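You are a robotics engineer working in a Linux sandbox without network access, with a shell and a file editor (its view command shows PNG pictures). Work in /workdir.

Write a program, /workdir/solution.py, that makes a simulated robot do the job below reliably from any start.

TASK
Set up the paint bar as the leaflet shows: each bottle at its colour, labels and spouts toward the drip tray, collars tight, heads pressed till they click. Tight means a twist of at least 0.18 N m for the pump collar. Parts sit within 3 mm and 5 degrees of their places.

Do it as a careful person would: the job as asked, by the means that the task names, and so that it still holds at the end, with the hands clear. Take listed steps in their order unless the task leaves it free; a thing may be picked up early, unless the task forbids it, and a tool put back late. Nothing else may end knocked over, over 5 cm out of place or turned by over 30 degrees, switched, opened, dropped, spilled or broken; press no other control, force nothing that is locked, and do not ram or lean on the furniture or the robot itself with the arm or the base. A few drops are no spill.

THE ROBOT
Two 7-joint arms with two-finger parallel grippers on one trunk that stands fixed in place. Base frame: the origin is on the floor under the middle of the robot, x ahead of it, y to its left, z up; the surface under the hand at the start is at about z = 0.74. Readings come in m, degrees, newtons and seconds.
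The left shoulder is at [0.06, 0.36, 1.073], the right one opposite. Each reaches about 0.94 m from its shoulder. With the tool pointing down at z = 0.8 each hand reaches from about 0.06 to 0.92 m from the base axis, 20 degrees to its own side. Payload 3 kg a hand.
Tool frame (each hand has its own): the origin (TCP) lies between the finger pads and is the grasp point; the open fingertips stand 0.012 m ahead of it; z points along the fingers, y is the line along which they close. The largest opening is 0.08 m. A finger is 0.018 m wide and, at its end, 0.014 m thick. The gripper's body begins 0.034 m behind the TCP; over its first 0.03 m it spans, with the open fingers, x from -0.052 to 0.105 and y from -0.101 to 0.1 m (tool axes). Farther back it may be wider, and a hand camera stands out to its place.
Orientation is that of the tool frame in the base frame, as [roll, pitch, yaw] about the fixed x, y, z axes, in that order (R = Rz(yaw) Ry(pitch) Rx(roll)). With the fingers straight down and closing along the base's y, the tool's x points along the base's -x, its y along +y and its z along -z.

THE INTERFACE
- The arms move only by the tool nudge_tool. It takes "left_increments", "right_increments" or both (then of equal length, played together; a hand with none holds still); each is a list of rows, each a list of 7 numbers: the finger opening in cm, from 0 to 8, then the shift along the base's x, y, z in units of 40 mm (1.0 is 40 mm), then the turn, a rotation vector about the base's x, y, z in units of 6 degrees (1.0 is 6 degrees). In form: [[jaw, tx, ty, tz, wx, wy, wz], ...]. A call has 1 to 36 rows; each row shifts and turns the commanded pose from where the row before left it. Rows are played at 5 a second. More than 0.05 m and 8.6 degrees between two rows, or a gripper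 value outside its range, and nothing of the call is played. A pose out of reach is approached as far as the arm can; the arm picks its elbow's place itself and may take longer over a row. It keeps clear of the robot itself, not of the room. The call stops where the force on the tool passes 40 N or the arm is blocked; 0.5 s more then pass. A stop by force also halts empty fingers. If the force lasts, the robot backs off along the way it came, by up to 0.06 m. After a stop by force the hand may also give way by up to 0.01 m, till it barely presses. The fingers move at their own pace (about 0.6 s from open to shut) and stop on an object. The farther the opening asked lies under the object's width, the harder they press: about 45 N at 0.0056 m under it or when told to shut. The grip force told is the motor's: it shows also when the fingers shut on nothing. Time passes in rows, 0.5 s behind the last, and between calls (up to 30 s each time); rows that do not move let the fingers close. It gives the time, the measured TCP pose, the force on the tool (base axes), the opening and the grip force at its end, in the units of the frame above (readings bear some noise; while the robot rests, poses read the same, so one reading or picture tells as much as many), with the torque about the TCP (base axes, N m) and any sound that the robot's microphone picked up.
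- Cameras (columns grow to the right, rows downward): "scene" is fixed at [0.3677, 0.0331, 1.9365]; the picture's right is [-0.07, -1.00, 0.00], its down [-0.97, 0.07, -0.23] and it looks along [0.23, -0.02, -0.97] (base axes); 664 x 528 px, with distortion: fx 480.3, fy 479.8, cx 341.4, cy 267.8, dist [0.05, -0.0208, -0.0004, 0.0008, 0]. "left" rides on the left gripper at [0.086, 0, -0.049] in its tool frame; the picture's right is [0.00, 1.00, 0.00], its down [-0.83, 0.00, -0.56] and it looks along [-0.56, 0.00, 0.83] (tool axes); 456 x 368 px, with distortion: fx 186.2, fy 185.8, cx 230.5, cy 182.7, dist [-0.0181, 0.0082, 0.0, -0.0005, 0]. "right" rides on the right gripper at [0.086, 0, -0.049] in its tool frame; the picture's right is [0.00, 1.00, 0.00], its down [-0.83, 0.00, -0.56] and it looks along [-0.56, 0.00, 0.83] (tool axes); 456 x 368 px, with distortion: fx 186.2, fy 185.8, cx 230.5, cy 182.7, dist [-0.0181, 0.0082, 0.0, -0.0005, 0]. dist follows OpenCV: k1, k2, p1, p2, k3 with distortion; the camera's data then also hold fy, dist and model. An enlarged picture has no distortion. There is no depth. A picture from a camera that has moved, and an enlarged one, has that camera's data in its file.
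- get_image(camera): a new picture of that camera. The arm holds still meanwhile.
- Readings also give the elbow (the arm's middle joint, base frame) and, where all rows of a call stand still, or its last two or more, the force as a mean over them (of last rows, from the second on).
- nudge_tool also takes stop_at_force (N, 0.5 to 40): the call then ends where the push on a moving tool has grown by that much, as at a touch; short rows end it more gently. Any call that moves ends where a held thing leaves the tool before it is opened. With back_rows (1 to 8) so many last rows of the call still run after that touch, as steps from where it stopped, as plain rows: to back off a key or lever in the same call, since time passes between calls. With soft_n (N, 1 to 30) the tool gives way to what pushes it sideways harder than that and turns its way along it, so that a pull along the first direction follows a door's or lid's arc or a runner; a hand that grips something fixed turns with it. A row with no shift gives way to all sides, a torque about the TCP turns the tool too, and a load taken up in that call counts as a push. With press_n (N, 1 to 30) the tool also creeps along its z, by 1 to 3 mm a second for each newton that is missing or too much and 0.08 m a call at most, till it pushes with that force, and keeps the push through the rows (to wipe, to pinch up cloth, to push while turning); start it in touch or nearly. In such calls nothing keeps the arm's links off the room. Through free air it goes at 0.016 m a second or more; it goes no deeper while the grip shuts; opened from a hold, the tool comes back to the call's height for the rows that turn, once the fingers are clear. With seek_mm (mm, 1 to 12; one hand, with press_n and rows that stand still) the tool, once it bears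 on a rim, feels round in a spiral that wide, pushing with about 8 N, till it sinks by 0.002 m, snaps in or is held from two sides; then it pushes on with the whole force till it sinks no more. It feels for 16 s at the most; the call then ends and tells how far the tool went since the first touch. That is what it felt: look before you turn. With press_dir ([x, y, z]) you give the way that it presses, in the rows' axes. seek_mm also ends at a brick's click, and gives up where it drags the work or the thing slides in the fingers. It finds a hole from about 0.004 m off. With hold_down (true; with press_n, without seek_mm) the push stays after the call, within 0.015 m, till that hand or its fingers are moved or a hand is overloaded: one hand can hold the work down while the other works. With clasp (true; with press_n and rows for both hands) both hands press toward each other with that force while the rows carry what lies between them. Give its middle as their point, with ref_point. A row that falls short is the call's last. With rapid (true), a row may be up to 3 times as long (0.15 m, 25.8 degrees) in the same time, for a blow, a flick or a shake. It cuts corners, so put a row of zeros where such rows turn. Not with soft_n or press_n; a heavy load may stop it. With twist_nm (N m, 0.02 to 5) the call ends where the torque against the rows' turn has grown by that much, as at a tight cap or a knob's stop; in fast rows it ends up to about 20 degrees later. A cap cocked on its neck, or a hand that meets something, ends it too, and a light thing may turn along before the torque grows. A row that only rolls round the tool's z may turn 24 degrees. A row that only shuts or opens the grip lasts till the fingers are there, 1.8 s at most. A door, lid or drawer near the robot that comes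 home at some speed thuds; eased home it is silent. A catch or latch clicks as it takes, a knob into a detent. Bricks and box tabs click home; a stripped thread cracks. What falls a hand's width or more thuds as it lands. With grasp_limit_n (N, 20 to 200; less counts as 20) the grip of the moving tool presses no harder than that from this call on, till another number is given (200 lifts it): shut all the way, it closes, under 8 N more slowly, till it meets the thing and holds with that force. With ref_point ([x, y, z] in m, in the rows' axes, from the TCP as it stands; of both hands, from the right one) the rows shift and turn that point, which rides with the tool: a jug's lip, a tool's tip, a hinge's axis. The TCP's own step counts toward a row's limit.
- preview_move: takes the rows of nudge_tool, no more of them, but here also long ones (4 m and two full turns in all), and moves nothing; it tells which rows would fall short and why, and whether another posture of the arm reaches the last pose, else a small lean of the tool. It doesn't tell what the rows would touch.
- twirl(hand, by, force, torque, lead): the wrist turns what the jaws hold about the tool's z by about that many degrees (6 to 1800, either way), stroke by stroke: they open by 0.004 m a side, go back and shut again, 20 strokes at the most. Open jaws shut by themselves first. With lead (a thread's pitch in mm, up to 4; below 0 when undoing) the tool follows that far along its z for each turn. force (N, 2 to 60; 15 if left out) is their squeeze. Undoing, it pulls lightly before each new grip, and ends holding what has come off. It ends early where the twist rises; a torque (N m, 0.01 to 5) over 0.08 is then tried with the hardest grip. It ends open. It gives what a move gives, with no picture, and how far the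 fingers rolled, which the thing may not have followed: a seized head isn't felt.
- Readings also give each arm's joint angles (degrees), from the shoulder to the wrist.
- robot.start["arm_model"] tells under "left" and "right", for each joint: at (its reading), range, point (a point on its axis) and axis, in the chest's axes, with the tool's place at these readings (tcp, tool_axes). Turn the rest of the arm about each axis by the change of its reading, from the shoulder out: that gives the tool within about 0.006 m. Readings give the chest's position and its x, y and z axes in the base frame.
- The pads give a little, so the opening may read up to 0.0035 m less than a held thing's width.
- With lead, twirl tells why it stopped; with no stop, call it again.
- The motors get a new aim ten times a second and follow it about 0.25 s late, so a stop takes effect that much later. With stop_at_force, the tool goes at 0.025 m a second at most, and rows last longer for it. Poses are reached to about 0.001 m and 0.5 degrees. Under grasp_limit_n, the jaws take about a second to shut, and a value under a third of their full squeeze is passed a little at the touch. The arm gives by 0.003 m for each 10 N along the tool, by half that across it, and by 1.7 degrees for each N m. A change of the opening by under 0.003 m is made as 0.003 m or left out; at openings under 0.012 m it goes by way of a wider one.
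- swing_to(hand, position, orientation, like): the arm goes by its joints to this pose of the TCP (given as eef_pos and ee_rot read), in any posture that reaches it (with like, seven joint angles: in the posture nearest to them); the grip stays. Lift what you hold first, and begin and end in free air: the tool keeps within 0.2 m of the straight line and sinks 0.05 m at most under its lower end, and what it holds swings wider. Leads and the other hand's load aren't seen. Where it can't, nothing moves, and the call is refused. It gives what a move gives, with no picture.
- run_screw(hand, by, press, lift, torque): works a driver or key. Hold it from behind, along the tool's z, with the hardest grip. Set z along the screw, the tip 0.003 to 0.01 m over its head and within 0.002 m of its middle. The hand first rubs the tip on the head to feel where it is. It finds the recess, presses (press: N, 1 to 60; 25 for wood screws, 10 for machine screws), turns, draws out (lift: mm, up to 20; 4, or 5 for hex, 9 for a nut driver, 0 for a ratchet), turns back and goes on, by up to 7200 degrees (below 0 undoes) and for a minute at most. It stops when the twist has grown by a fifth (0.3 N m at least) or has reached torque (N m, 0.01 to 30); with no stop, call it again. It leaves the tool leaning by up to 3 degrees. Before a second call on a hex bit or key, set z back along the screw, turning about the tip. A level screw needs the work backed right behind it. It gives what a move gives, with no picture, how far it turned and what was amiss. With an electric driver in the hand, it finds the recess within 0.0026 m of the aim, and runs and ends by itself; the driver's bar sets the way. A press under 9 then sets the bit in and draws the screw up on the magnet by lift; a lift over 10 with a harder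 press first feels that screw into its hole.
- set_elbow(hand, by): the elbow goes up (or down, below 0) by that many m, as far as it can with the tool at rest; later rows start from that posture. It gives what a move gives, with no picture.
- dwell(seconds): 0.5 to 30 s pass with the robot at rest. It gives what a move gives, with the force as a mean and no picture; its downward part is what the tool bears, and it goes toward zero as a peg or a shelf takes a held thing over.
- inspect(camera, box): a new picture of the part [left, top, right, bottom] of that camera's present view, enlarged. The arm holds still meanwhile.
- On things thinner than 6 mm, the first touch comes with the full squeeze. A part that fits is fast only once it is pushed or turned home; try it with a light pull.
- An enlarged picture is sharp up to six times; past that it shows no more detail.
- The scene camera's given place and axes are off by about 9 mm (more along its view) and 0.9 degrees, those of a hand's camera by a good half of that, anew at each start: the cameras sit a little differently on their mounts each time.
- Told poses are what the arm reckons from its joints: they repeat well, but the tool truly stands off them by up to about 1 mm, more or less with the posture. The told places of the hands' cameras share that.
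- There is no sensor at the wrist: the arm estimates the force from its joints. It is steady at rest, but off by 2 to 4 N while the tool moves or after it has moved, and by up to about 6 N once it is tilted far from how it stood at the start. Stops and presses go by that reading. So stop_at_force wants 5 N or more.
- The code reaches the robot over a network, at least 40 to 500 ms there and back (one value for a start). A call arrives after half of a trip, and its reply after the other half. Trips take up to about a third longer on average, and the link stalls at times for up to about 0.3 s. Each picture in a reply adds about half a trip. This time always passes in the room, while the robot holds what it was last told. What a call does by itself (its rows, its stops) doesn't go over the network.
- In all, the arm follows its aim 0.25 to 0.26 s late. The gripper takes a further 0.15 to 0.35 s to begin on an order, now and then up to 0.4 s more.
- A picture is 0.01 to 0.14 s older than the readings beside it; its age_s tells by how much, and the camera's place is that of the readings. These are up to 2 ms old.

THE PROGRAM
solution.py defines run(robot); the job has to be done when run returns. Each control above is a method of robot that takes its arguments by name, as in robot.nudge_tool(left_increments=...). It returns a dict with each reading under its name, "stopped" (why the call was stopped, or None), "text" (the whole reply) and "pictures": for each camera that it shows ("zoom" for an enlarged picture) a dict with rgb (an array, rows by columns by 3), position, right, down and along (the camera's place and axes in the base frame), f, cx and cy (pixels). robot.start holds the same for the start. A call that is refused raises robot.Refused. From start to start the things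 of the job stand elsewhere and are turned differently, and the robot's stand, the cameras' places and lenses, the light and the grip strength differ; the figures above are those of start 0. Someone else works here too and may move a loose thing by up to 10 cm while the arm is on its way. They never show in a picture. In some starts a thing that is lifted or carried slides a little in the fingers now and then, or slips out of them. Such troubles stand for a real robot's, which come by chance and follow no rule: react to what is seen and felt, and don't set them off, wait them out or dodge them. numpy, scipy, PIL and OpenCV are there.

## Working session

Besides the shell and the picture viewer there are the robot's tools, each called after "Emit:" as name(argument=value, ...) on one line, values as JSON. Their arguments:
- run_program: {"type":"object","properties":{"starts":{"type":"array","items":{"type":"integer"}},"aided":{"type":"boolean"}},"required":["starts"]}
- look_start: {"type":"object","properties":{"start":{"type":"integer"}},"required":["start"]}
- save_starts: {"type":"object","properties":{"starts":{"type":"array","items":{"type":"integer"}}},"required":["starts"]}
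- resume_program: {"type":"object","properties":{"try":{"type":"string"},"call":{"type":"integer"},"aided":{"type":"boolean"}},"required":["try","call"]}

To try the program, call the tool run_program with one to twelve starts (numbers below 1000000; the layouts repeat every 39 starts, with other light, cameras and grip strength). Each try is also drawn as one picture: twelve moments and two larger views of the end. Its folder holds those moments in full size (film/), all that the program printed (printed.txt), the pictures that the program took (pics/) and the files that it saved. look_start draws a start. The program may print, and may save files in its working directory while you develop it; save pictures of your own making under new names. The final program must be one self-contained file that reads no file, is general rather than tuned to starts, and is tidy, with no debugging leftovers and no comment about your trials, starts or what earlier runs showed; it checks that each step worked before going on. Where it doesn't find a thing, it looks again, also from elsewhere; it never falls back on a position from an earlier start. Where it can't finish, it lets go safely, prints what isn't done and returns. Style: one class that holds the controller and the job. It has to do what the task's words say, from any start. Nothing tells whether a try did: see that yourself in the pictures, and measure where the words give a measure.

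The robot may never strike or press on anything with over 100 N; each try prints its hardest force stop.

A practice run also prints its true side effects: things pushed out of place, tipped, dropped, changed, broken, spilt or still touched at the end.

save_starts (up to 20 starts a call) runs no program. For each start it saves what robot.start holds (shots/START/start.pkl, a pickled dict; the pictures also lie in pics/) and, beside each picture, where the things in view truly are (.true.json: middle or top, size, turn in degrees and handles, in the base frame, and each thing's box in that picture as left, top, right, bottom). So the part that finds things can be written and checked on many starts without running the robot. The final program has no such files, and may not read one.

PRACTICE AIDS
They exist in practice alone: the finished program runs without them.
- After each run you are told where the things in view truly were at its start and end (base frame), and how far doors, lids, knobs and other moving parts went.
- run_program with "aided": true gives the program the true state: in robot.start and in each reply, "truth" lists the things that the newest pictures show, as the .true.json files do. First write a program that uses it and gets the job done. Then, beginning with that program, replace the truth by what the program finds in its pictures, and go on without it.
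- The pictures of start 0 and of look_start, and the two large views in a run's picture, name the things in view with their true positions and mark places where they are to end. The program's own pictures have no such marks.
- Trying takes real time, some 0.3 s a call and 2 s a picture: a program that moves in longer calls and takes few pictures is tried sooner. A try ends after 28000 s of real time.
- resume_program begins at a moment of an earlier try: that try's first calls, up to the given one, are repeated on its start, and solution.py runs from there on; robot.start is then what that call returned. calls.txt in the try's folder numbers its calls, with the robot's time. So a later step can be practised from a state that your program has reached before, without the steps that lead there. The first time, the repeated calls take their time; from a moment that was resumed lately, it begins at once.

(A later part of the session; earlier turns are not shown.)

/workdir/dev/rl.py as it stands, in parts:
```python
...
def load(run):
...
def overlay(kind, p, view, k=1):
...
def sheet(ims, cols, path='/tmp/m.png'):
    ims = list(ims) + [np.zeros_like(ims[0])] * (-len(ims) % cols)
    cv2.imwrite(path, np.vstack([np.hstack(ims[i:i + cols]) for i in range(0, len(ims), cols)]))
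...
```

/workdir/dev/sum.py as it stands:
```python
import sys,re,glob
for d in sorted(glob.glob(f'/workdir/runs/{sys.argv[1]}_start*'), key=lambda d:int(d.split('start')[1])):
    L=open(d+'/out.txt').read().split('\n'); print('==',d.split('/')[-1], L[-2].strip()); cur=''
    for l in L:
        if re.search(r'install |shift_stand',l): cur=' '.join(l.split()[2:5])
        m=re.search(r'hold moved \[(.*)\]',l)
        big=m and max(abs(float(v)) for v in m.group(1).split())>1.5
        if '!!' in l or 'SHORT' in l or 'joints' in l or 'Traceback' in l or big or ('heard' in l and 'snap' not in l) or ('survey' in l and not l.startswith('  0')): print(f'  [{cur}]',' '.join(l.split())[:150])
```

Emit:
run_program(starts=[14,0,1,2,3,4], aided=true)

```text
start 14: the program ran to its end; ended at 2157 s after 1075 calls; force stops 0; side effects: pb head1 is still touched; picture: runs/018_start14/film.png
truly, at the start (base frame, m): paint bar stand middle [0.559, 0.03, 0.761], turned -66.0 degrees; square yellow paint bottle middle [0.579, 0.36, 0.796], turned 86.0 degrees; pump barrel middle [0.785, -0.17, 0.813], turned -90.0 degrees; square blue paint bottle middle [0.608, 0.455, 0.796], turned 29.0 degrees; pump barrel middle [0.785, -0.24, 0.813], turned -90.0 degrees; square green paint bottle middle [0.55, 0.277, 0.796], turned -176.0 degrees; pump barrel middle [0.785, -0.31, 0.813], turned -90.0 degrees; drip tray middle [0.8, 0.33, 0.748], turned -90.0 degrees; steel grate middle [0.7, 0.364, 0.752], turned -92.0 degrees; pump collar middle [0.489, -0.198, 0.748], turned 130.0 degrees; pump head middle [0.68, -0.17, 0.774], turned -90.0 degrees; pump collar middle [0.594, -0.279, 0.754], turned -37.0 degrees; pump head middle [0.68, -0.24, 0.774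], turned -90.0 degrees; pump collar middle [0.537, -0.379, 0.748], turned -42.0 degrees; pump head middle [0.68, -0.31, 0.774], turned -90.0 degrees; drying board middle [0.693, -0.24, 0.788], turned -90.0 degrees
truly, at the end (base frame, m): paint bar stand middle [0.559, 0.03, 0.761], turned -66.0 degrees; square yellow paint bottle middle [0.559, 0.112, 0.808], turned -66.0 degrees; pump barrel middle [0.559, 0.112, 0.841], turned 1.0 degrees; square blue paint bottle middle [0.59, 0.044, 0.808], turned -65.0 degrees; pump barrel middle [0.59, 0.045, 0.841], turned -50.0 degrees; square green paint bottle middle [0.621, -0.024, 0.808], turned -65.0 degrees; pump barrel middle [0.621, -0.024, 0.841], turned -63.0 degrees; drip tray middle [0.526, 0.014, 0.758], turned -66.0 degrees; steel grate middle [0.526, 0.013, 0.766], turned -66.0 degrees; pump collar middle [0.559, 0.112, 0.86], turned -39.0 degrees; pump head middle [0.537, 0.101, 0.905], turned -66.0 degrees; pump collar middle [0.621, -0.024, 0.86], turned 155.0 degrees; pump head middle [0.681, -0.242, 0.803], turned -91.0 degrees; pump collar middle [0.59, 0.044, 0.86], turned 177.0 degrees; pump head middle [0.68, -0.312, 0.773], turned -91.0 degrees; drying board middle [0.693, -0.242, 0.788], turned -90.0 degrees
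the head doesn't go into its place
the head doesn't go into its place
the head doesn't go into its place
the head doesn't go into its place
the head doesn't go into its place
the head doesn't go into its place
the head doesn't go into its place
Stopped: the head doesn't go into its place

start 0: the program ran to its end; ended at 1618 s after 915 calls; force stops 0; side effects: none; picture: runs/018_start0/film.png
truly, at the start (base frame, m): paint bar stand middle [0.725, -0.07, 0.761], turned 74.0 degrees; square yellow paint bottle middle [0.535, 0.211, 0.796], turned 75.0 degrees; pump barrel middle [0.83, -0.291, 0.813], turned -81.0 degrees; square blue paint bottle middle [0.622, 0.402, 0.796], turned -117.0 degrees; pump barrel middle [0.84, -0.361, 0.813], turned -81.0 degrees; square green paint bottle middle [0.559, 0.039, 0.796], turned 166.0 degrees; pump barrel middle [0.85, -0.43, 0.813], turned -81.0 degrees; drip tray middle [0.774, 0.284, 0.748], turned 82.0 degrees; steel grate middle [0.643, 0.182, 0.752], turned -88.0 degrees; pump collar middle [0.44, -0.121, 0.748], turned -161.0 degrees; pump head middle [0.725, -0.307, 0.774], turned -81.0 degrees; pump collar middle [0.432, -0.33, 0.748], turned 13.0 degrees; pump head middle [0.736, -0.376, 0.774], turned -81.0 degrees; pump collar middle [0.67, -0.508, 0.753], turned -158.0 degrees; pump head middle [0.746, -0.446, 0.774], turned -81.0 degrees; drying board middle [0.749, -0.374, 0.788], turned -81.0 degrees
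truly, at the end (base frame, m): paint bar stand middle [0.66, -0.081, 0.761], turned 74.0 degrees; square yellow paint bottle middle [0.607, -0.143, 0.808], turned 75.0 degrees; pump barrel middle [0.607, -0.142, 0.841], turned -41.0 degrees; square blue paint bottle middle [0.626, -0.071, 0.808], turned 74.0 degrees; pump barrel middle [0.627, -0.071, 0.841], turned -9.0 degrees; square green paint bottle middle [0.647, -0.001, 0.808], turned 75.0 degrees; pump barrel middle [0.647, -0.001, 0.841], turned 61.0 degrees; drip tray middle [0.694, -0.091, 0.758], turned 74.0 degrees; steel grate middle [0.696, -0.091, 0.766], turned -105.0 degrees; pump collar middle [0.647, -0.001, 0.86], turned 19.0 degrees; pump head middle [0.721, -0.345, 0.758], turned 63.0 degrees; pump collar middle [0.607, -0.143, 0.86], turned -163.0 degrees; pump head middle [0.736, -0.376, 0.774], turned -81.0 degrees; pump collar middle [0.626, -0.071, 0.86], turned 56.0 degrees; pump head middle [0.746, -0.446, 0.774], turned -81.0 degrees
the label of the blue bottle can't be made out
the green bottle doesn't go into its place
the head doesn't go into its place
the head doesn't go into its place
the head has slipped out of the fingers
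the stand is nowhere to be seen
the stand is nowhere to be seen
Stopped: the stand is nowhere to be seen

start 1: the program ran to its end; ended at 1720 s after 889 calls; force stops 0; side effects: none; picture: runs/018_start1/film.png
truly, at the start (base frame, m): paint bar stand middle [0.523, 0.002, 0.761], turned -178.0 degrees; square yellow paint bottle middle [0.443, 0.186, 0.796], turned 75.0 degrees; pump barrel middle [0.87, -0.153, 0.813], turned -64.0 degrees; square blue paint bottle middle [0.703, 0.192, 0.796], turned -26.0 degrees; pump barrel middle [0.901, -0.216, 0.813], turned -64.0 degrees; square green paint bottle middle [0.58, 0.237, 0.796], turned -68.0 degrees; pump barrel middle [0.931, -0.279, 0.813], turned -64.0 degrees; drip tray middle [0.799, 0.243, 0.748], turned -89.0 degrees; steel grate middle [0.586, 0.362, 0.752], turned -176.0 degrees; pump collar middle [0.56, -0.18, 0.748], turned -35.0 degrees; pump head middle [0.776, -0.199, 0.774], turned -64.0 degrees; pump collar middle [0.533, -0.272, 0.748], turned -135.0 degrees; pump head middle [0.806, -0.262, 0.774], turned -64.0 degrees; pump collar middle [0.639, -0.476, 0.748], turned 87.0 degrees; pump head middle [0.837, -0.325, 0.774], turned -64.0 degrees; paint bar leaflet middle [0.951, 0.283, 0.873], turned -87.0 degrees
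truly, at the end (base frame, m): paint bar stand middle [0.519, 0.0, 0.761], turned -148.0 degrees; square yellow paint bottle middle [0.6, 0.01, 0.808], turned -148.0 degrees; pump barrel middle [0.6, 0.009, 0.841], turned -57.0 degrees; square blue paint bottle middle [0.538, -0.029, 0.808], turned -148.0 degrees; pump barrel middle [0.538, -0.028, 0.841], turned -56.0 degrees; square green paint bottle middle [0.475, -0.069, 0.808], turned -148.0 degrees; pump barrel middle [0.475, -0.07, 0.841], turned -28.0 degrees; drip tray middle [0.5, 0.03, 0.758], turned -148.0 degrees; steel grate middle [0.5, 0.029, 0.766], turned -148.0 degrees; pump collar middle [0.538, -0.029, 0.86], turned 135.0 degrees; pump head middle [0.776, -0.199, 0.774], turned -64.0 degrees; pump collar middle [0.6, 0.01, 0.86], turned 103.0 degrees; pump head middle [0.806, -0.262, 0.774], turned -64.0 degrees; pump collar middle [0.513, -0.126, 0.758], turned 70.0 degrees; pump head middle [0.837, -0.325, 0.774], turned -64.0 degrees
the hand was stopped on its way
the collar has slipped out of the fingers
the collar has slipped out of the fingers
the collar can't be found
the barrel can't be found
the barrel can't be found
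the barrel can't be found
Stopped: the barrel can't be found

start 2: the program ran to its end; ended at 1487 s after 837 calls; force stops 0; side effects: none; picture: runs/018_start2/film.png
truly, at the start (base frame, m): paint bar stand middle [0.696, 0.085, 0.761], turned 100.0 degrees; square yellow paint bottle middle [0.597, 0.335, 0.796], turned 11.0 degrees; pump barrel middle [0.853, -0.114, 0.813], turned -65.0 degrees; square blue paint bottle middle [0.553, 0.432, 0.796], turned -168.0 degrees; pump barrel middle [0.883, -0.177, 0.813], turned -65.0 degrees; square green paint bottle middle [0.468, 0.329, 0.796], turned 4.0 degrees; pump barrel middle [0.913, -0.24, 0.813], turned -65.0 degrees; drip tray middle [0.792, 0.422, 0.748], turned -92.0 degrees; steel grate middle [0.695, 0.424, 0.752], turned -79.0 degrees; pump collar middle [0.504, 0.081, 0.748], turned -31.0 degrees; pump head middle [0.758, -0.159, 0.774], turned -65.0 degrees; pump collar middle [0.585, -0.147, 0.748], turned -76.0 degrees; pump head middle [0.788, -0.222, 0.774], turned -65.0 degrees; pump collar middle [0.718, -0.355, 0.752], turned -32.0 degrees; pump head middle [0.818, -0.285, 0.774], turned -65.0 degrees; drying board middle [0.799, -0.217, 0.788], turned -65.0 degrees
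truly, at the end (base frame, m): paint bar stand middle [0.66, 0.06, 0.761], turned 99.0 degrees; square yellow paint bottle middle [0.639, -0.018, 0.808], turned 100.0 degrees; pump barrel middle [0.639, -0.018, 0.841], turned -51.0 degrees; square blue paint bottle middle [0.627, 0.055, 0.808], turned 99.0 degrees; pump barrel middle [0.627, 0.055, 0.841], turned -42.0 degrees; square green paint bottle middle [0.613, 0.128, 0.808], turned 100.0 degrees; pump barrel middle [0.614, 0.128, 0.841], turned -80.0 degrees; drip tray middle [0.696, 0.066, 0.758], turned 99.0 degrees; steel grate middle [0.696, 0.066, 0.766], turned -81.0 degrees; pump collar middle [0.627, 0.055, 0.86], turned 144.0 degrees; pump head middle [0.663, -0.013, 0.905], turned 100.0 degrees; pump collar middle [0.639, -0.018, 0.86], turned 98.0 degrees; pump head middle [0.652, 0.059, 0.905], turned 100.0 degrees; pump collar middle [0.613, 0.128, 0.86], turned 178.0 degrees; pump head middle [0.638, 0.132, 0.905], turned 100.0 degrees

start 3: the program ran to its end; ended at 325 s after 185 calls; force stops 0; side effects: none; picture: runs/018_start3/film.png
truly, at the start (base frame, m): paint bar stand middle [0.746, 0.056, 0.761], turned 99.0 degrees; square yellow paint bottle middle [0.594, 0.383, 0.796], turned -139.0 degrees; pump barrel middle [0.903, -0.218, 0.813], turned -107.0 degrees; square blue paint bottle middle [0.476, 0.392, 0.796], turned -37.0 degrees; pump barrel middle [0.883, -0.285, 0.813], turned -107.0 degrees; square green paint bottle middle [0.662, 0.292, 0.796], turned 164.0 degrees; pump barrel middle [0.862, -0.352, 0.813], turned -107.0 degrees; drip tray middle [0.767, 0.318, 0.748], turned -108.0 degrees; steel grate middle [0.622, 0.514, 0.752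], turned 158.0 degrees; pump collar middle [0.574, -0.115, 0.748], turned -21.0 degrees; pump head middle [0.803, -0.187, 0.774], turned -107.0 degrees; pump collar middle [0.681, -0.193, 0.752], turned 156.0 degrees; pump head middle [0.782, -0.254, 0.774], turned -107.0 degrees; pump collar middle [0.495, -0.297, 0.748], turned 11.0 degrees; pump head middle [0.762, -0.321, 0.774], turned -107.0 degrees
truly, at the end (base frame, m): paint bar stand middle [0.6, 0.08, 0.761], turned 99.0 degrees; square yellow paint bottle middle [0.594, 0.383, 0.796], turned -139.0 degrees; pump barrel middle [0.903, -0.218, 0.813], turned -107.0 degrees; square blue paint bottle middle [0.476, 0.392, 0.796], turned -37.0 degrees; pump barrel middle [0.883, -0.285, 0.813], turned -107.0 degrees; square green paint bottle middle [0.662, 0.292, 0.796], turned 164.0 degrees; pump barrel middle [0.862, -0.352, 0.813], turned -107.0 degrees; drip tray middle [0.752, 0.257, 0.748], turned -108.0 degrees; steel grate middle [0.622, 0.514, 0.752], turned 158.0 degrees; pump collar middle [0.574, -0.115, 0.748], turned -21.0 degrees; pump head middle [0.803, -0.187, 0.774], turned -107.0 degrees; pump collar middle [0.681, -0.193, 0.752], turned 156.0 degrees; pump head middle [0.782, -0.254, 0.774], turned -107.0 degrees; pump collar middle [0.495, -0.297, 0.748], turned 11.0 degrees; pump head middle [0.762, -0.321, 0.774], turned -107.0 degrees; paint bar leaflet middle [0.957, 0.317, 0.873], turned -90.0 degrees
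the tray has moved
the fingers missed the tray
the fingers missed the tray
the fingers missed the tray
the fingers missed the tray
Stopped: the fingers missed the tray

start 4: the program ran to its end; ended at 1624 s after 889 calls; force stops 0; side effects: none; picture: runs/018_start4/film.png
truly, at the start (base frame, m): paint bar stand middle [0.743, 0.047, 0.761], turned -85.0 degrees; square yellow paint bottle middle [0.63, 0.319, 0.796], turned -5.0 degrees; pump barrel middle [0.812, -0.206, 0.813], turned -97.0 degrees; square blue paint bottle middle [0.515, 0.387, 0.796], turned 37.0 degrees; pump barrel middle [0.803, -0.275, 0.813], turned -97.0 degrees; square green paint bottle middle [0.61, 0.236, 0.796], turned 12.0 degrees; pump barrel middle [0.795, -0.345, 0.813], turned -97.0 degrees; drip tray middle [0.762, 0.332, 0.748], turned -90.0 degrees; steel grate middle [0.568, 0.075, 0.752], turned 125.0 degrees; pump collar middle [0.587, -0.072, 0.748], turned 58.0 degrees; pump head middle [0.707, -0.193, 0.774], turned -97.0 degrees; pump collar middle [0.414, -0.166, 0.748], turned -154.0 degrees; pump head middle [0.699, -0.262, 0.774], turned -97.0 degrees; pump collar middle [0.599, -0.371, 0.753], turned 106.0 degrees; pump head middle [0.69, -0.332, 0.774], turned -97.0 degrees; drying board middle [0.711, -0.264, 0.788], turned -97.0 degrees
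truly, at the end (base frame, m): paint bar stand middle [0.44, 0.04, 0.761], turned -56.0 degrees; square yellow paint bottle middle [0.426, 0.121, 0.808], turned -56.0 degrees; pump barrel middle [0.427, 0.121, 0.841], turned -55.0 degrees; square blue paint bottle middle [0.468, 0.059, 0.808], turned -55.0 degrees; pump barrel middle [0.468, 0.059, 0.841], turned -55.0 degrees; square green paint bottle middle [0.51, -0.001, 0.808], turned -56.0 degrees; pump barrel middle [0.51, -0.001, 0.841], turned -57.0 degrees; drip tray middle [0.411, 0.02, 0.758], turned 124.0 degrees; steel grate middle [0.41, 0.02, 0.766], turned 124.0 degrees; pump collar middle [0.51, -0.001, 0.86], turned -131.0 degrees; pump head middle [0.406, 0.107, 0.905], turned -55.0 degrees; pump collar middle [0.426, 0.121, 0.86], turned 50.0 degrees; pump head middle [0.448, 0.045, 0.905], turned -56.0 degrees; pump collar middle [0.468, 0.059, 0.86], turned -52.0 degrees; pump head middle [0.489, -0.015, 0.905], turned -56.0 degrees
the head has moved
the head doesn't go into its place
```

```bash
cd /workdir; python3 dev/sum.py 018
```

```text
== 018_start0 915  1618  end; real 1393 cpu 53
  [install tray3] 125 224 hold moved [ -0.2 0.3 -13. 0.7 -0.4 -0.2]
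  [install blue bottle6] 230 412 !! the label of the blue bottle can't be made out
  [install green bottle7] 321 573 !! the green bottle doesn't go into its place
  [install head14] 819 1462 !! the head doesn't go into its place
  [install head14] 821 1469 hold moved [-5. -0.5 -1.3 -2.2 12.2 -0.8]
  [install head14] 827 1477 hold moved [-1.3 -0.2 -0.7 -0.5 2.8 0.4]
  [install head14] 849 1503 !! the head doesn't go into its place
  [install head14] 850 1505 . right 17 [ 751. -305.1 939.9] F [-1.9, 0.1, -0.9] T [-0.21, -0.36, -0.19] w 0.0 stopped in row 6 (right hand): the held thing left the tool
  [install head14] 850 1505 !! the head has slipped out of the fingers
  [install head14] 860 1522 survey
  [install head14] 881 1558 !! the stand is nowhere to be seen
  [install head14] 892 1578 survey
  [install head14] 915 1618 !! the stand is nowhere to be seen
== 018_start1 889  1720  end; real 1338 cpu 110
  [] 37 81 . joints [-9.3, 5.8, 48.3, 129.9, -6.1, 46.5, 82.9]
  [] 40 84 . joints [-13.6, 8.5, 48.5, 127.4, -8.4, 47.5, 40.5]
  [] 46 92 . joints [-20.4, 7.0, 57.8, 130.0, -8.1, 46.6, -77.0]
  [] 49 96 . joints [-17.4, 16.2, 51.2, 120.7, -16.3, 50.4, -136.7]
  [install tray3] 121 240 hold moved [ 0.7 -0.6 -1.7 0.2 -0.9 0.3]
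  [install barrel13] 385 740 . joints [-34.3, 9.0, 70.1, 130.3, -11.6, 47.2, 3.6]
  [install barrel13] 388 745 . joints [-51.3, 11.9, 88.6, 133.5, -16.6, 47.3, -91.1]
  [install collar8] 411 784 . right 20 [ 543.6 -233.8 943.5] F [0.0, 0.2, 0.7] T [-0.22, -0.06, 0.13] w 0.0188 stopped in row 9 (right hand): the held thing left the tool
  [install collar8] 411 784 !! the hand was stopped on its way
  [install collar8] 412 788 !! the collar has slipped out of the fingers
  [install collar9] 534 1016 hold moved [-0.3 -0.3 -0. 1.6 0. -0. ]
  [install collar10] 633 1208 . right 26 [ 528. -197.5 942.8] F [0.5, 1.5, 0.8] T [-0.04, -0.07, 0.01] w 0.0 stopped in row 20 (right hand): the held thing left the tool; 
  [install collar10] 633 1208 !! the collar has slipped out of the fingers
  [install collar10] 644 1228 survey
  [install collar10] 673 1286 survey
  [install collar10] 689 1314 . joints [-20.9, -19.1, 48.6, 126.0, 15.6, 67.7, 19.9]
  [install collar10] 704 1347 !! the collar can't be found
  [install collar10] 708 1356 survey
  [install collar10] 737 1414 survey
  [install collar10] 765 1472 !! the barrel can't be found
  [install collar10] 769 1479 survey
  [install collar10] 798 1537 survey
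  [install collar10] 826 1595 !! the barrel can't be found
  [install collar10] 831 1604 survey
  [install collar10] 860 1661 survey
  [install collar10] 889 1720 !! the barrel can't be found
== 018_start2 837  1487  end; real 1354 cpu 56
  [install grate4] 149 264 survey
== 018_start3 185   324  end; real 280 cpu 27
  [install tray3] 110 202 !! the tray has moved
  [install tray3] 130 234 !! the fingers missed the tray
  [install tray3] 147 262 !! the fingers missed the tray
  [install tray3] 165 292 !! the fingers missed the tray
  [install tray3] 185 324 !! the fingers missed the tray
== 018_start4 889  1624  end; real 1419 cpu 45
  [install tray3] 130 250 hold moved [ 0.4 -0.3 -2.5 -1.3 -0.4 -0.2]
  [install head14] 709 1320 !! the head has moved
  [install head15] 799 1469 !! the head doesn't go into its place
== 018_start14 1075  2157  end; real 1934 cpu 57
  [] 37 90 . joints [-9.0, 16.1, 49.2, 120.2, -15.6, 50.3, 89.0]
  [] 40 94 . joints [-8.9, 17.5, 45.4, 117.7, -16.3, 50.8, 45.8]
  [install tray3] 73 168 hold moved [ 0.4 0.6 -2.7 1.4 -0.6 -0. ]
  [install head14] 699 1472 !! the head doesn't go into its place
  [install head14] 771 1602 !! the head doesn't go into its place
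  [install head14] 809 1676 hold moved [-0.7 -0.8 0.5 -1.1 2.1 1.4]
  [install head15] 872 1787 hold moved [-0.2 -0.7 2. -0.5 1. 0.8]
  [install head15] 898 1831 !! the head doesn't go into its place
  [install head15] 962 1951 !! the head doesn't go into its place
  [install head15] 991 2012 hold moved [-0.9 -1.1 0.5 -1.3 2.6 0.9]
  [install head15] 1017 2056 !! the head doesn't go into its place
  [install head15] 1045 2109 !! the head doesn't go into its place
  [install head15] 1075 2157 !! the head doesn't go into its place
```

```bash
cd /workdir
f(){ sed 's/stopped in row/STOP/; s/(right hand): the force on.*//; s/(left hand): the force on.*//' | tr -s ' ' | cut -c1-150; }
n=$(grep -n "install head" runs/018_start14/out.txt | head -1 | cut -d: -f1); tail -n +$n runs/018_start14/out.txt | head -26 | f; echo; n=$(grep -n "install head" runs/018_start2/out.txt | head -1 | cut -d: -f1); tail -n +$n runs/018_start2/out.txt | head -26 | f; grep -h twists runs/018_start{2,4}/out.txt | tr -s ' '
```

```text
654 1388 install head14 
658 1396 fit#108 barrel n2 q 0.93 at [558.4 111.5 864.3] -65.7 step [ 0.4 0.2 0.1 -0.1 -0. -0. ] err [-0.6 0.5 0.8] tilt 0.1/0
662 1405 fit#109 head n2 q 0.83 at [ 704.6 -169.6 758.6] -90.0 step [-0.3 0.7 -1.3 0.3 -0.2 1.3] err [ 0.5 0.4 -1.5] dyaw -0.0 tilt 0.4/1
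662 1405 take head14 plan(right cost 1.0 at [ 0. 0. 23.9] head 90 lean 12 yaw 0)
664 1413 fit#110 head n1 q 0.89 at [ 705.2 -169.6 758.9] -90.0 step [ 0.6 -0.1 0.3 0. -0. -0. ] err [ 1.2 0.3 -1.2] dyaw -0.0 tilt 0.4/1
664 1413 fit#111 head n3 q 0.82 at [ 704.7 -169.6 758.9] -90.0 step [ 0.1 -0. 0.3 0.1 -0.2 0. ] err [ 0.6 0.3 -1.2] dyaw -0.0 tilt 0.5/1
666 1417 . right 6 [ 704.6 -169.4 783.7] F [-0.4, 1.4, 0.3] T [-0.3, -0.06, 0.07] w 0.0459 
671 1425 put head14 right 0
673 1430 fit#112 head n1 q 0.85 at [558.1 112.8 924.3] -66.6 step [-0. 0. -0. -0. -0. -0.] err [-0.8 0.9 0.4] dyaw 0.4 tilt 0.2/1
673 1430 hold moved [-0.4 0.4 1.1 -0.2 0.4 -0.9]
674 1430 fit#113 barrel n1 q 0.48 at [558.4 111.8 864.3] -65.7 step [ 0. 0.3 -0. 0. 0. 0. ] err [-0.6 0.8 0.8] tilt 0.1/0
678 1437 fit#114 barrel n2 q 0.89 at [558.4 111.6 863.4] -65.7 step [ 0. 0.1 -0.9 -0.1 0.2 -0. ] err [-0.6 0.5 -0.1] tilt 0.2/0
680 1442 fit#115 head n1 q 0.78 at [558.7 111.7 924.1] -65.3 step [-0. 0. 0. -0. -0. 0.] err [0. 0.3 0.1] dyaw -0.3 tilt 0.2/1
680 1442 hold moved [ 0.1 0.1 0.1 -0. -0.1 0.1]
681 1442 fit#116 barrel n1 q 0.00 at [558.4 111.6 863.4] -65.7 step [0. 0. 0. 0. 0. 0.] err [-0.6 0.5 -0.1] tilt 0.2/0
685 1449 fit#117 barrel n2 q 0.82 at [558.4 111.8 863.7] -65.7 step [-0. 0.2 0.4 0.1 0.1 -0. ] err [-0.7 0.8 0.2] tilt 0.2/0
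687 1454 fit#118 head n1 q 0.78 at [558.4 110.7 923.2] -65.8 step [-0. 0. -0. -0. -0. 0.] err [-0.4 0.5 -0.7] dyaw 0.2 tilt 0.4/1
687 1454 hold moved [-0.1 -0.1 -0.1 -0.2 -0.1 0.1]
688 1454 fit#119 barrel n1 q 0.00 at [558.4 111.8 863.7] -65.7 step [ 0. 0. 0. 0. -0. -0.] err [-0.7 0.8 0.2] tilt 0.2/0
692 1461 fit#120 barrel n2 q 0.88 at [558.1 111.7 863.8] -65.7 step [-0.3 -0.1 0.1 -0.1 -0.1 0. ] err [-1. 0.7 0.3] tilt 0.2/0
694 1465 fit#121 head n1 q 0.81 at [557.9 112. 923.6] -65.0 step [ 0. 0. 0. -0. -0. -0.] err [-0.8 0.5 0.6] dyaw -0.0 tilt 0.2/1
694 1465 hold moved [ 0.1 0. 0.1 -0.1 -0.1 0. ]
695 1465 fit#122 barrel n1 q 0.38 at [558.4 111.4 863.8] -65.7 step [ 0.3 -0.3 -0. 0. 0. -0. ] err [-0.7 0.4 0.3] tilt 0.2/0
699 1472 fit#123 barrel n2 q 0.92 at [558.3 111.5 863.5] -65.7 step [ 0.2 -0.2 -0.4 0. -0. -0. ] err [-0.7 0.5 -0. ] tilt 0.2/0
699 1472 !! the head doesn't go into its place
699 1472 put head14 right

716 1275 install head14 
720 1283 fit#115 barrel n2 q 0.99 at [637.7 -17.6 863.6] -50.4 step [-0.4 0.5 -1. -0. 0.1 -0. ] err [-0.2 0.4 0.1] tilt 0.1/0
724 1290 fit#116 head n2 q 0.92 at [ 780.8 -147.8 758.5] -64.9 step [ 0.3 0.3 -1.3 0.3 -0. -0.2] err [ 0.1 0.5 -1.6] dyaw 0.1 tilt 0.3/1
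724 1290 take head14 plan(right cost 1.8 at [ 0. 0. 23.9] head 90 lean 12 yaw 0)
726 1297 fit#117 head n1 q 0.91 at [ 781.9 -147.2 758.8] -65.0 step [ 1.2 0.6 0.3 0. 0. -0. ] err [ 1.3 1.2 -1.3] dyaw 0.0 tilt 0.3/1
726 1297 fit#118 head n3 q 0.88 at [ 781.1 -147.7 759.1] -64.9 step [ 0.3 0.1 0.6 0.2 -0.7 0. ] err [ 0.2 0.6 -1.3] dyaw 0.1 tilt 0.9/1
730 1302 . right 6 [ 780.5 -147.7 782.9] F [0.3, -0.7, 0.9] T [0.05, 0.14, 0.03] w 0.0455 
732 1306 put head14 right 0
734 1313 fit#119 head n1 q 0.91 at [637.5 -18.1 923.7] 99.4 step [-0. 0. 0. -0. -0. 0.] err [-0.8 -0.1 -0.3] dyaw -0.6 tilt 0.1/1
734 1313 hold moved [-0.4 -0.1 0.3 0.1 0.1 -0.1]
735 1313 fit#120 barrel n1 q 0.88 at [637.3 -17.6 863.6] -50.4 step [-0.4 -0. 0. -0. -0. -0. ] err [-0.6 0.3 0.1] tilt 0.2/0
735 1313 fit#121 barrel n3 q 0.96 at [637.7 -17.6 863.6] -50.4 step [-0. 0. -0. 0. 0. 0.] err [-0.2 0.4 0.1] tilt 0.1/0
738 1317 . right 3 [638.5 -17.4 926. ] F [-0.3, 1.2, 1.7] T [0.05, 0.09, 0.07] w 0.0257 
739 1318 . right 4 [638.2 -17.6 923.1] F [-1.0, 0.7, 3.5] T [0.0, 0.12, 0.03] w 0.0257 
739 1318 press right
740 1319 . right 2 [638.2 -17.5 922.1] F [-0.3, -0.1, 5.9] T [0.01, 0.26, 0.11] w 0.0257 
741 1320 . right 2 [638.5 -17.6 921.3] F [-0.3, -0.6, 7.3] T [0.0, 0.24, 0.03] w 0.0257 
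742 1321 . right 2 [638.6 -17.4 919.5] F [-0.8, 0.1, 7.4] T [-0.04, 0.17, 0.07] w 0.0257 
743 1322 . right 2 [638.7 -17.4 919.1] F [-1.3, -0.6, 11.1] T [-0.06, 0.13, 0.05] w 0.0257 
744 1323 . right 2 [638.5 -17.3 918.4] F [-1.6, -1.1, 13.6] T [-0.04, 0.14, 0.02] w 0.0257 
745 1324 . right 2 [638.6 -17.5 918. ] F [-2.0, -0.2, 15.5] T [0.02, 0.16, 0.07] w 0.0257 
746 1325 . right 2 [639. -17.1 917.3] F [-2.0, -2.0, 18.3] T [-0.01, 0.19, 0.05] w 0.0257 
747 1326 . right 2 [639.7 -17.4 916.7] F [-2.4, -1.2, 19.5] T [-0.05, 0.15, 0.08] w 0.0257 
748 1327 . right 2 [639.2 -17.2 913.4] F [-1.7, 0.4, 17.0] T [0.04, 0.21, 0.01] w 0.0257 ['heard: snap']
750 1331 check_seat right head14 0
754 1338 fit#122 head n2 q 0.93 at [639.1 -17.2 890.4] 99.8 step [ 0.6 -0.4 0.8 0.2 -0.9 0.2] err [ 0.5 0. -0.2] dyaw -0.2 tilt 0.9/1
501 901 twists 4 -7 6 9 15 8 4 7 12 -4 3 -3 -2 10 -6 8 3 -7 -8 1 1 2 1 4 1 2 3 9 -3 2 -4 1 6 8 0 -5 20 29 18 32 44
605 1080 twists 1 -6 -27 -24 -7 -17 -14 -4 -14 -8 -6 -5 -14 -21 -28 -4 -4 -3 -18 -17 -13 -16 2 -16 -24 -18 0 -8 -21 -15 -20 -20 -9 -4 -16 -13 -1 -1 33 43 5
709 1266 twists 2 3 6 14 14 -3 5 1 13 -2 5 -2 -3 -4 -1 6 3 10 8 8 3 9 -3 8 13 1 -5 19 6 7 -3 10 9 -2 5 9 6 37 50 24 39
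492 919 twists -1 -11 -9 -2 -4 -9 2 1 -5 3 -12 -21 -18 -13 1 -21 -12 -3 -6 -7 2 -6 -9 -16 -16 -13 -6 3 4 -6 -10 -7 -14 -13 -9 -1 -14 6 27 31 27
591 1104 twists -10 1 -2 -12 -10 -13 -19 -2 -13 -7 -8 -5 -20 0 7 -14 -1 -16 -16 -6 -13 -14 -2 -21 -13 -7 -10 -11 -14 -16 3 -5 -9 -11 -6 -14 -5 3 24 23 -7
693 1287 twists -14 -14 -9 -4 -8 -15 -12 -14 -7 -8 -4 5 -18 -6 -3 -8 -11 -14 -6 -7 -9 -3 -2 0 -9 8 -11 1 -3 -10 -5 -6 -3 1 -13 -4 -4 16 -2 4 29 38
```

```bash
cd /workdir; cat > dev/lg.sh <<'E'
#!/bin/bash
# lg.sh RUN from to  (call numbers)
awk -v a=$2 -v b=$3 '$1>=a && $1<=b' /workdir/runs/$1/out.txt | sed 's/stopped in row/STOP/; s/(\(right\|left\) hand): the force on.*//; s/step \[[^]]*\]//' | tr -s ' ' | cut -c1-150
E
chmod +x dev/lg.sh; dev/lg.sh 018_start3 100 147; echo; dev/lg.sh 018_start0 205 232; echo; dev/lg.sh 018_start0 280 345;  echo; dev/lg.sh 018_start2 140 150; echo; dev/lg.sh 018_start4 700 709
```

```text
104 192 fit#16 stand n2 q 0.91 at [599.9 80.5 740.1] 99.2 err [-0. 0.5 0.1] dyaw 0.2 tilt 0.1/0
108 199 fit#17 tray n2 q 1.00 at [766.4 318.7 740.3] 72.3 err [-0.6 0.7 0.3] dyaw 0.3 tilt 0.0/0
108 199 take tray3 plan(left cost 3.2 at [106.4 0. 20. ] head -90 lean 0 yaw 180)
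110 202 fit#18 tray n1 q 0.39 at [768.2 318.1 740.4] 72.3 err [15.1 60.1 0.4] dyaw 0.3 tilt 0.1/0
110 202 !! the tray has moved
112 206 install tray3 
116 214 fit#19 stand n2 q 0.93 at [600. 80.3 740.1] 99.2 err [0. 0.3 0.1] dyaw 0.2 tilt 0.1/0
120 221 fit#20 tray n2 q 0.55 at [768.7 309.3 740. ] 72.3 err [15.7 51.3 0. ] dyaw 0.3 tilt 0.0/0
120 221 take tray3 plan(left cost 3.3 at [106.4 0. 20. ] head -90 lean 0 yaw 180)
122 224 fit#21 tray n1 q 0.53 at [768.9 309.3 739.9] 72.5 err [15.9 51.3 -0.1] dyaw 0.5 tilt 0.1/0
122 224 fit#22 tray n3 q 0.50 at [768.7 309.2 740.1] 72.3 err [15.7 51.2 0.1] dyaw 0.3 tilt 0.0/0
126 230 . left 4 [800.4 410.4 760.6] F [0.1, 0.6, 1.6] T [0.06, 0.03, 0.11] w 0.0175 
130 234 !! the fingers missed the tray
132 237 install tray3 
136 246 fit#23 stand n2 q 0.89 at [599.9 80.2 740.2] 99.2 err [-0. 0.3 0.2] dyaw 0.2 tilt 0.1/0
140 253 fit#24 tray n2 q 0.59 at [765.8 300.2 740.1] 72.2 err [12.8 42.2 0.1] dyaw 0.2 tilt 0.0/0
140 253 take tray3 plan(left cost 2.9 at [-106.4 0. 20. ] head -90 lean 0 yaw 0)
142 256 fit#25 tray n1 q 0.74 at [766.1 300.1 739.9] 72.4 err [13.1 42.1 -0.1] dyaw 0.4 tilt 0.1/0
142 256 fit#26 tray n3 q 0.62 at [766.2 301.2 740.1] 72.3 err [13.2 43.2 0.1] dyaw 0.3 tilt 0.0/0
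146 261 . left 4 [733.7 199.5 759.8] F [0.6, 1.6, 1.1] T [-0.18, 0.12, -0.03] w 0.0182 
147 262 !! the fingers missed the tray

205 368 fit#39 bottle n2 q 0.90 at [ 607.1 -142.4 751.7] 74.3 err [ 1.1 -0.4 -0.3] dyaw 0.3 tilt 0.0/0
205 368 install blue bottle6 
209 374 fit#40 stand n2 q 0.81 at [660.4 -81.4 739.9] 73.9 err [ 0.3 -0.4 -0.1] dyaw -0.1 tilt 0.1/0
214 383 fit#41 bottle n2 q 0.91 at [623. 402. 739.6] 62.9 err [ 1. 0. -0.4] dyaw -0.1 tilt 0.0/0
214 383 find_label left blue bottle6
230 412 !! the label of the blue bottle can't be made out
230 412 install blue bottle6 

282 508 take green bottle7 plan(left cost 0.5 at [ 0. 0. 104.] head 150 lean 0 yaw 0)
284 510 fit#52 bottle n1 q 0.93 at [559.9 38. 739.7] 166.3 err [ 0.7 -0.9 -0.3] dyaw 0.3 tilt 0.3/0
284 510 fit#53 bottle n3 q 0.83 at [559.4 38.1 739.7] 166.2 err [ 0.4 -0.9 -0.3] dyaw 0.2 tilt 0.1/0
288 516 . left 7 [558.8 38.3 843.6] F [-0.2, -0.2, 3.0] T [0.0, -0.03, 0.24] w 0.0499 
293 522 put green bottle7 left 0
295 528 fit#54 bottle n1 q 0.84 at [647.8 -2. 801.5] 73.9 err [ 0.8 -0.6 -0.5] dyaw -0.1 tilt 0.3/0
295 528 hold moved [ 0.1 -0.2 0.1 -0.1 0. 0. ]
296 528 fit#55 stand n1 q 0.70 at [662.5 -82.5 739.9] 74.1 err [ 2.5 -1.4 -0.1] dyaw 0.1 tilt 0.2/0
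300 534 fit#56 stand n2 q 0.87 at [660.4 -81.8 740. ] 74.1 err [ 0.4 -0.8 0. ] dyaw 0.1 tilt 0.1/0
302 540 fit#57 bottle n1 q 0.83 at [648.9 -0.9 802.5] 74.7 err [ 0.9 -0.8 -0.5] dyaw -0.3 tilt 0.1/0
302 540 hold moved [ 0. -0. -0. -0.1 0.1 0. ]
303 540 fit#58 stand n1 q 0.70 at [662.5 -82.4 740. ] 74.1 err [ 2.5 -1.3 0. ] dyaw 0.1 tilt 0.2/0
307 547 fit#59 stand n2 q 0.91 at [660.4 -81.7 739.9] 74.0 err [ 0.4 -0.6 -0.1] dyaw -0.0 tilt 0.1/0
309 553 fit#60 bottle n1 q 0.83 at [647.7 -0.6 802.5] 73.8 err [ 0.9 -0.7 -0.5] dyaw -0.2 tilt 0.1/0
309 553 hold moved [ 0.1 -0. 0.1 -0.1 0.1 -0. ]
310 553 fit#61 stand n1 q 0.73 at [662.6 -82.2 740. ] 74.0 err [ 2.6 -1.1 -0. ] dyaw 0.0 tilt 0.3/0
314 560 fit#62 stand n2 q 0.87 at [660.3 -81.9 739.9] 73.9 err [ 0.3 -0.9 -0.1] dyaw -0.1 tilt 0.1/0
316 566 fit#63 bottle n1 q 0.86 at [647.8 -0.9 801.5] 74.1 err [ 0.9 0.2 -0.5] dyaw 0.1 tilt 0.1/0
316 566 hold moved [ 0. 0. 0. -0. 0.1 -0. ]
317 566 fit#64 stand n1 q 0.67 at [662.3 -82.1 740. ] 74.1 err [ 2.3 -1. 0. ] dyaw 0.1 tilt 0.3/0
321 573 fit#65 stand n2 q 0.83 at [660.5 -81.8 739.9] 73.9 err [ 0.5 -0.8 -0.1] dyaw -0.1 tilt 0.1/0
321 573 !! the green bottle doesn't go into its place
321 573 put green bottle7 left
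323 577 fit#66 bottle n1 q 0.94 at [559.6 37.7 769.9] 166.5 err [ 0.6 -0.1 -0.1] dyaw 0.5 tilt 0.2/0
323 577 hold moved [ 0.1 -0.2 0.1 -0.1 -0.1 0.1]
327 582 . left 5 [559.6 37.2 846.5] F [-1.2, 1.3, 0.4] T [-0.11, 0.03, 0.15] w 0.026 
328 584 . left 5 [559.8 36.9 843.7] F [0.3, 0.3, 4.5] T [-0.18, 0.06, 0.12] w 0.026 
330 587 install green bottle7 
333 594 . swing_to []
338 602 fit#67 stand n2 q 0.82 at [660.6 -80.5 740. ] 74.3 err [ 0.6 0.5 -0. ] dyaw 0.3 tilt 0.1/0
343 610 fit#68 bottle n2 q 0.71 at [559.2 37.5 739.5] 166.7 err [ 1.1 -0.1 -0.5] dyaw 0.7 tilt 0.4/0
343 610 find_label right green bottle7

141 250 fit#26 tray n2 q 1.00 at [695.9 66.6 750.3] -80.8 err [0.9 0.6 0.3] dyaw 0.2 tilt 0.0/0
141 250 install grate4 
145 257 fit#27 tray n2 q 1.00 at [695.8 66.6 750.3] -80.7 err [0.8 0.6 0.3] dyaw 0.3 tilt 0.0/0
149 264 fit#28 grate n2 q 0.36 at [677. 427. 739.9] 100.9 err [ 21. -84. 0.4] dyaw -0.1 tilt 0.0/0
149 264 survey

703 1306 fit#104 barrel n2 q 0.97 at [426.4 119.4 864.2] -55.7 err [ 0.4 -0.6 0.7] tilt 0.1/0
707 1314 fit#105 head n2 q 0.76 at [ 732.6 -196.7 761.5] -96.7 err [ 0.8 -0.8 1.6] dyaw 0.3 tilt 0.3/1
707 1314 take head14 plan(right cost 1.1 at [ 0. 0. 23.9] head 90 lean 12 yaw 0)
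709 1320 fit#106 head n1 q 0.82 at [ 729.2 -196.5 761. ] -97.0 err [-2.6 -0.5 1.1] dyaw 0.0 tilt 0.2/1
709 1320 !! the head has moved
```

```bash
cd /workdir; cat > /tmp/a.py <<'E'
exec(open('/workdir/dev/rl.py').read())
F,shot,S=load('018_start0')
cs=[c for c in S if 210<=c<=230]; print(cs)
ims=[cv2.resize(overlay('bottle',F[41]['result'],(shot(c),shot(c).camera,[])),(342,276)) for c in cs]
F2,_,_=load('018_start0')
ims+= [cv2.resize(overlay('stand',F[55]['result'],F[55]['V']()[0]),(342,276)), cv2.resize(overlay('tray',F[20]['result'],F[20]['V']()[0]),(342,276))]
sheet(ims,4)
E
python3 /tmp/a.py; dev/lg.sh 018_start0 120 135
```

```text
[211, 214, 216, 218, 220, 222, 224, 226, 228, 230]
123 218 put tray3 left 0
125 224 fit#20 tray n1 q 0.94 at [694.7 -90.8 764.6] 73.9 err [ 0.6 -0.8 -11.4] dyaw -0.1 tilt 0.5/1
125 224 hold moved [ -0.2 0.3 -13. 0.7 -0.4 -0.2]
126 224 fit#21 stand n1 q 0.92 at [660.3 -81.6 740.2] 73.9 err [ 0.3 -0.6 0.2] dyaw -0.1 tilt 0.1/0
126 224 fit#22 stand n3 q 0.90 at [660.5 -81.7 740.1] 74.0 err [ 0.5 -0.7 0.1] dyaw -0.0 tilt 0.1/0
128 227 . left 4 [724.6 10.7 784.7] F [0.3, 0.3, 1.2] T [-0.05, 0.1, 0.07] w 0.0022 
129 229 . left 4 [725.2 11.1 780.4] F [-0.5, 0.2, 1.5] T [-0.07, -0.02, 0.14] w 0.0022 
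131 232 check_seat left tray3 0
135 238 fit#23 tray n2 q 0.92 at [694.6 -91.6 750. ] 74.2 err [ 0.6 -0.6 0. ] dyaw 0.2 tilt 0.0/0
135 238 install grate4 
```

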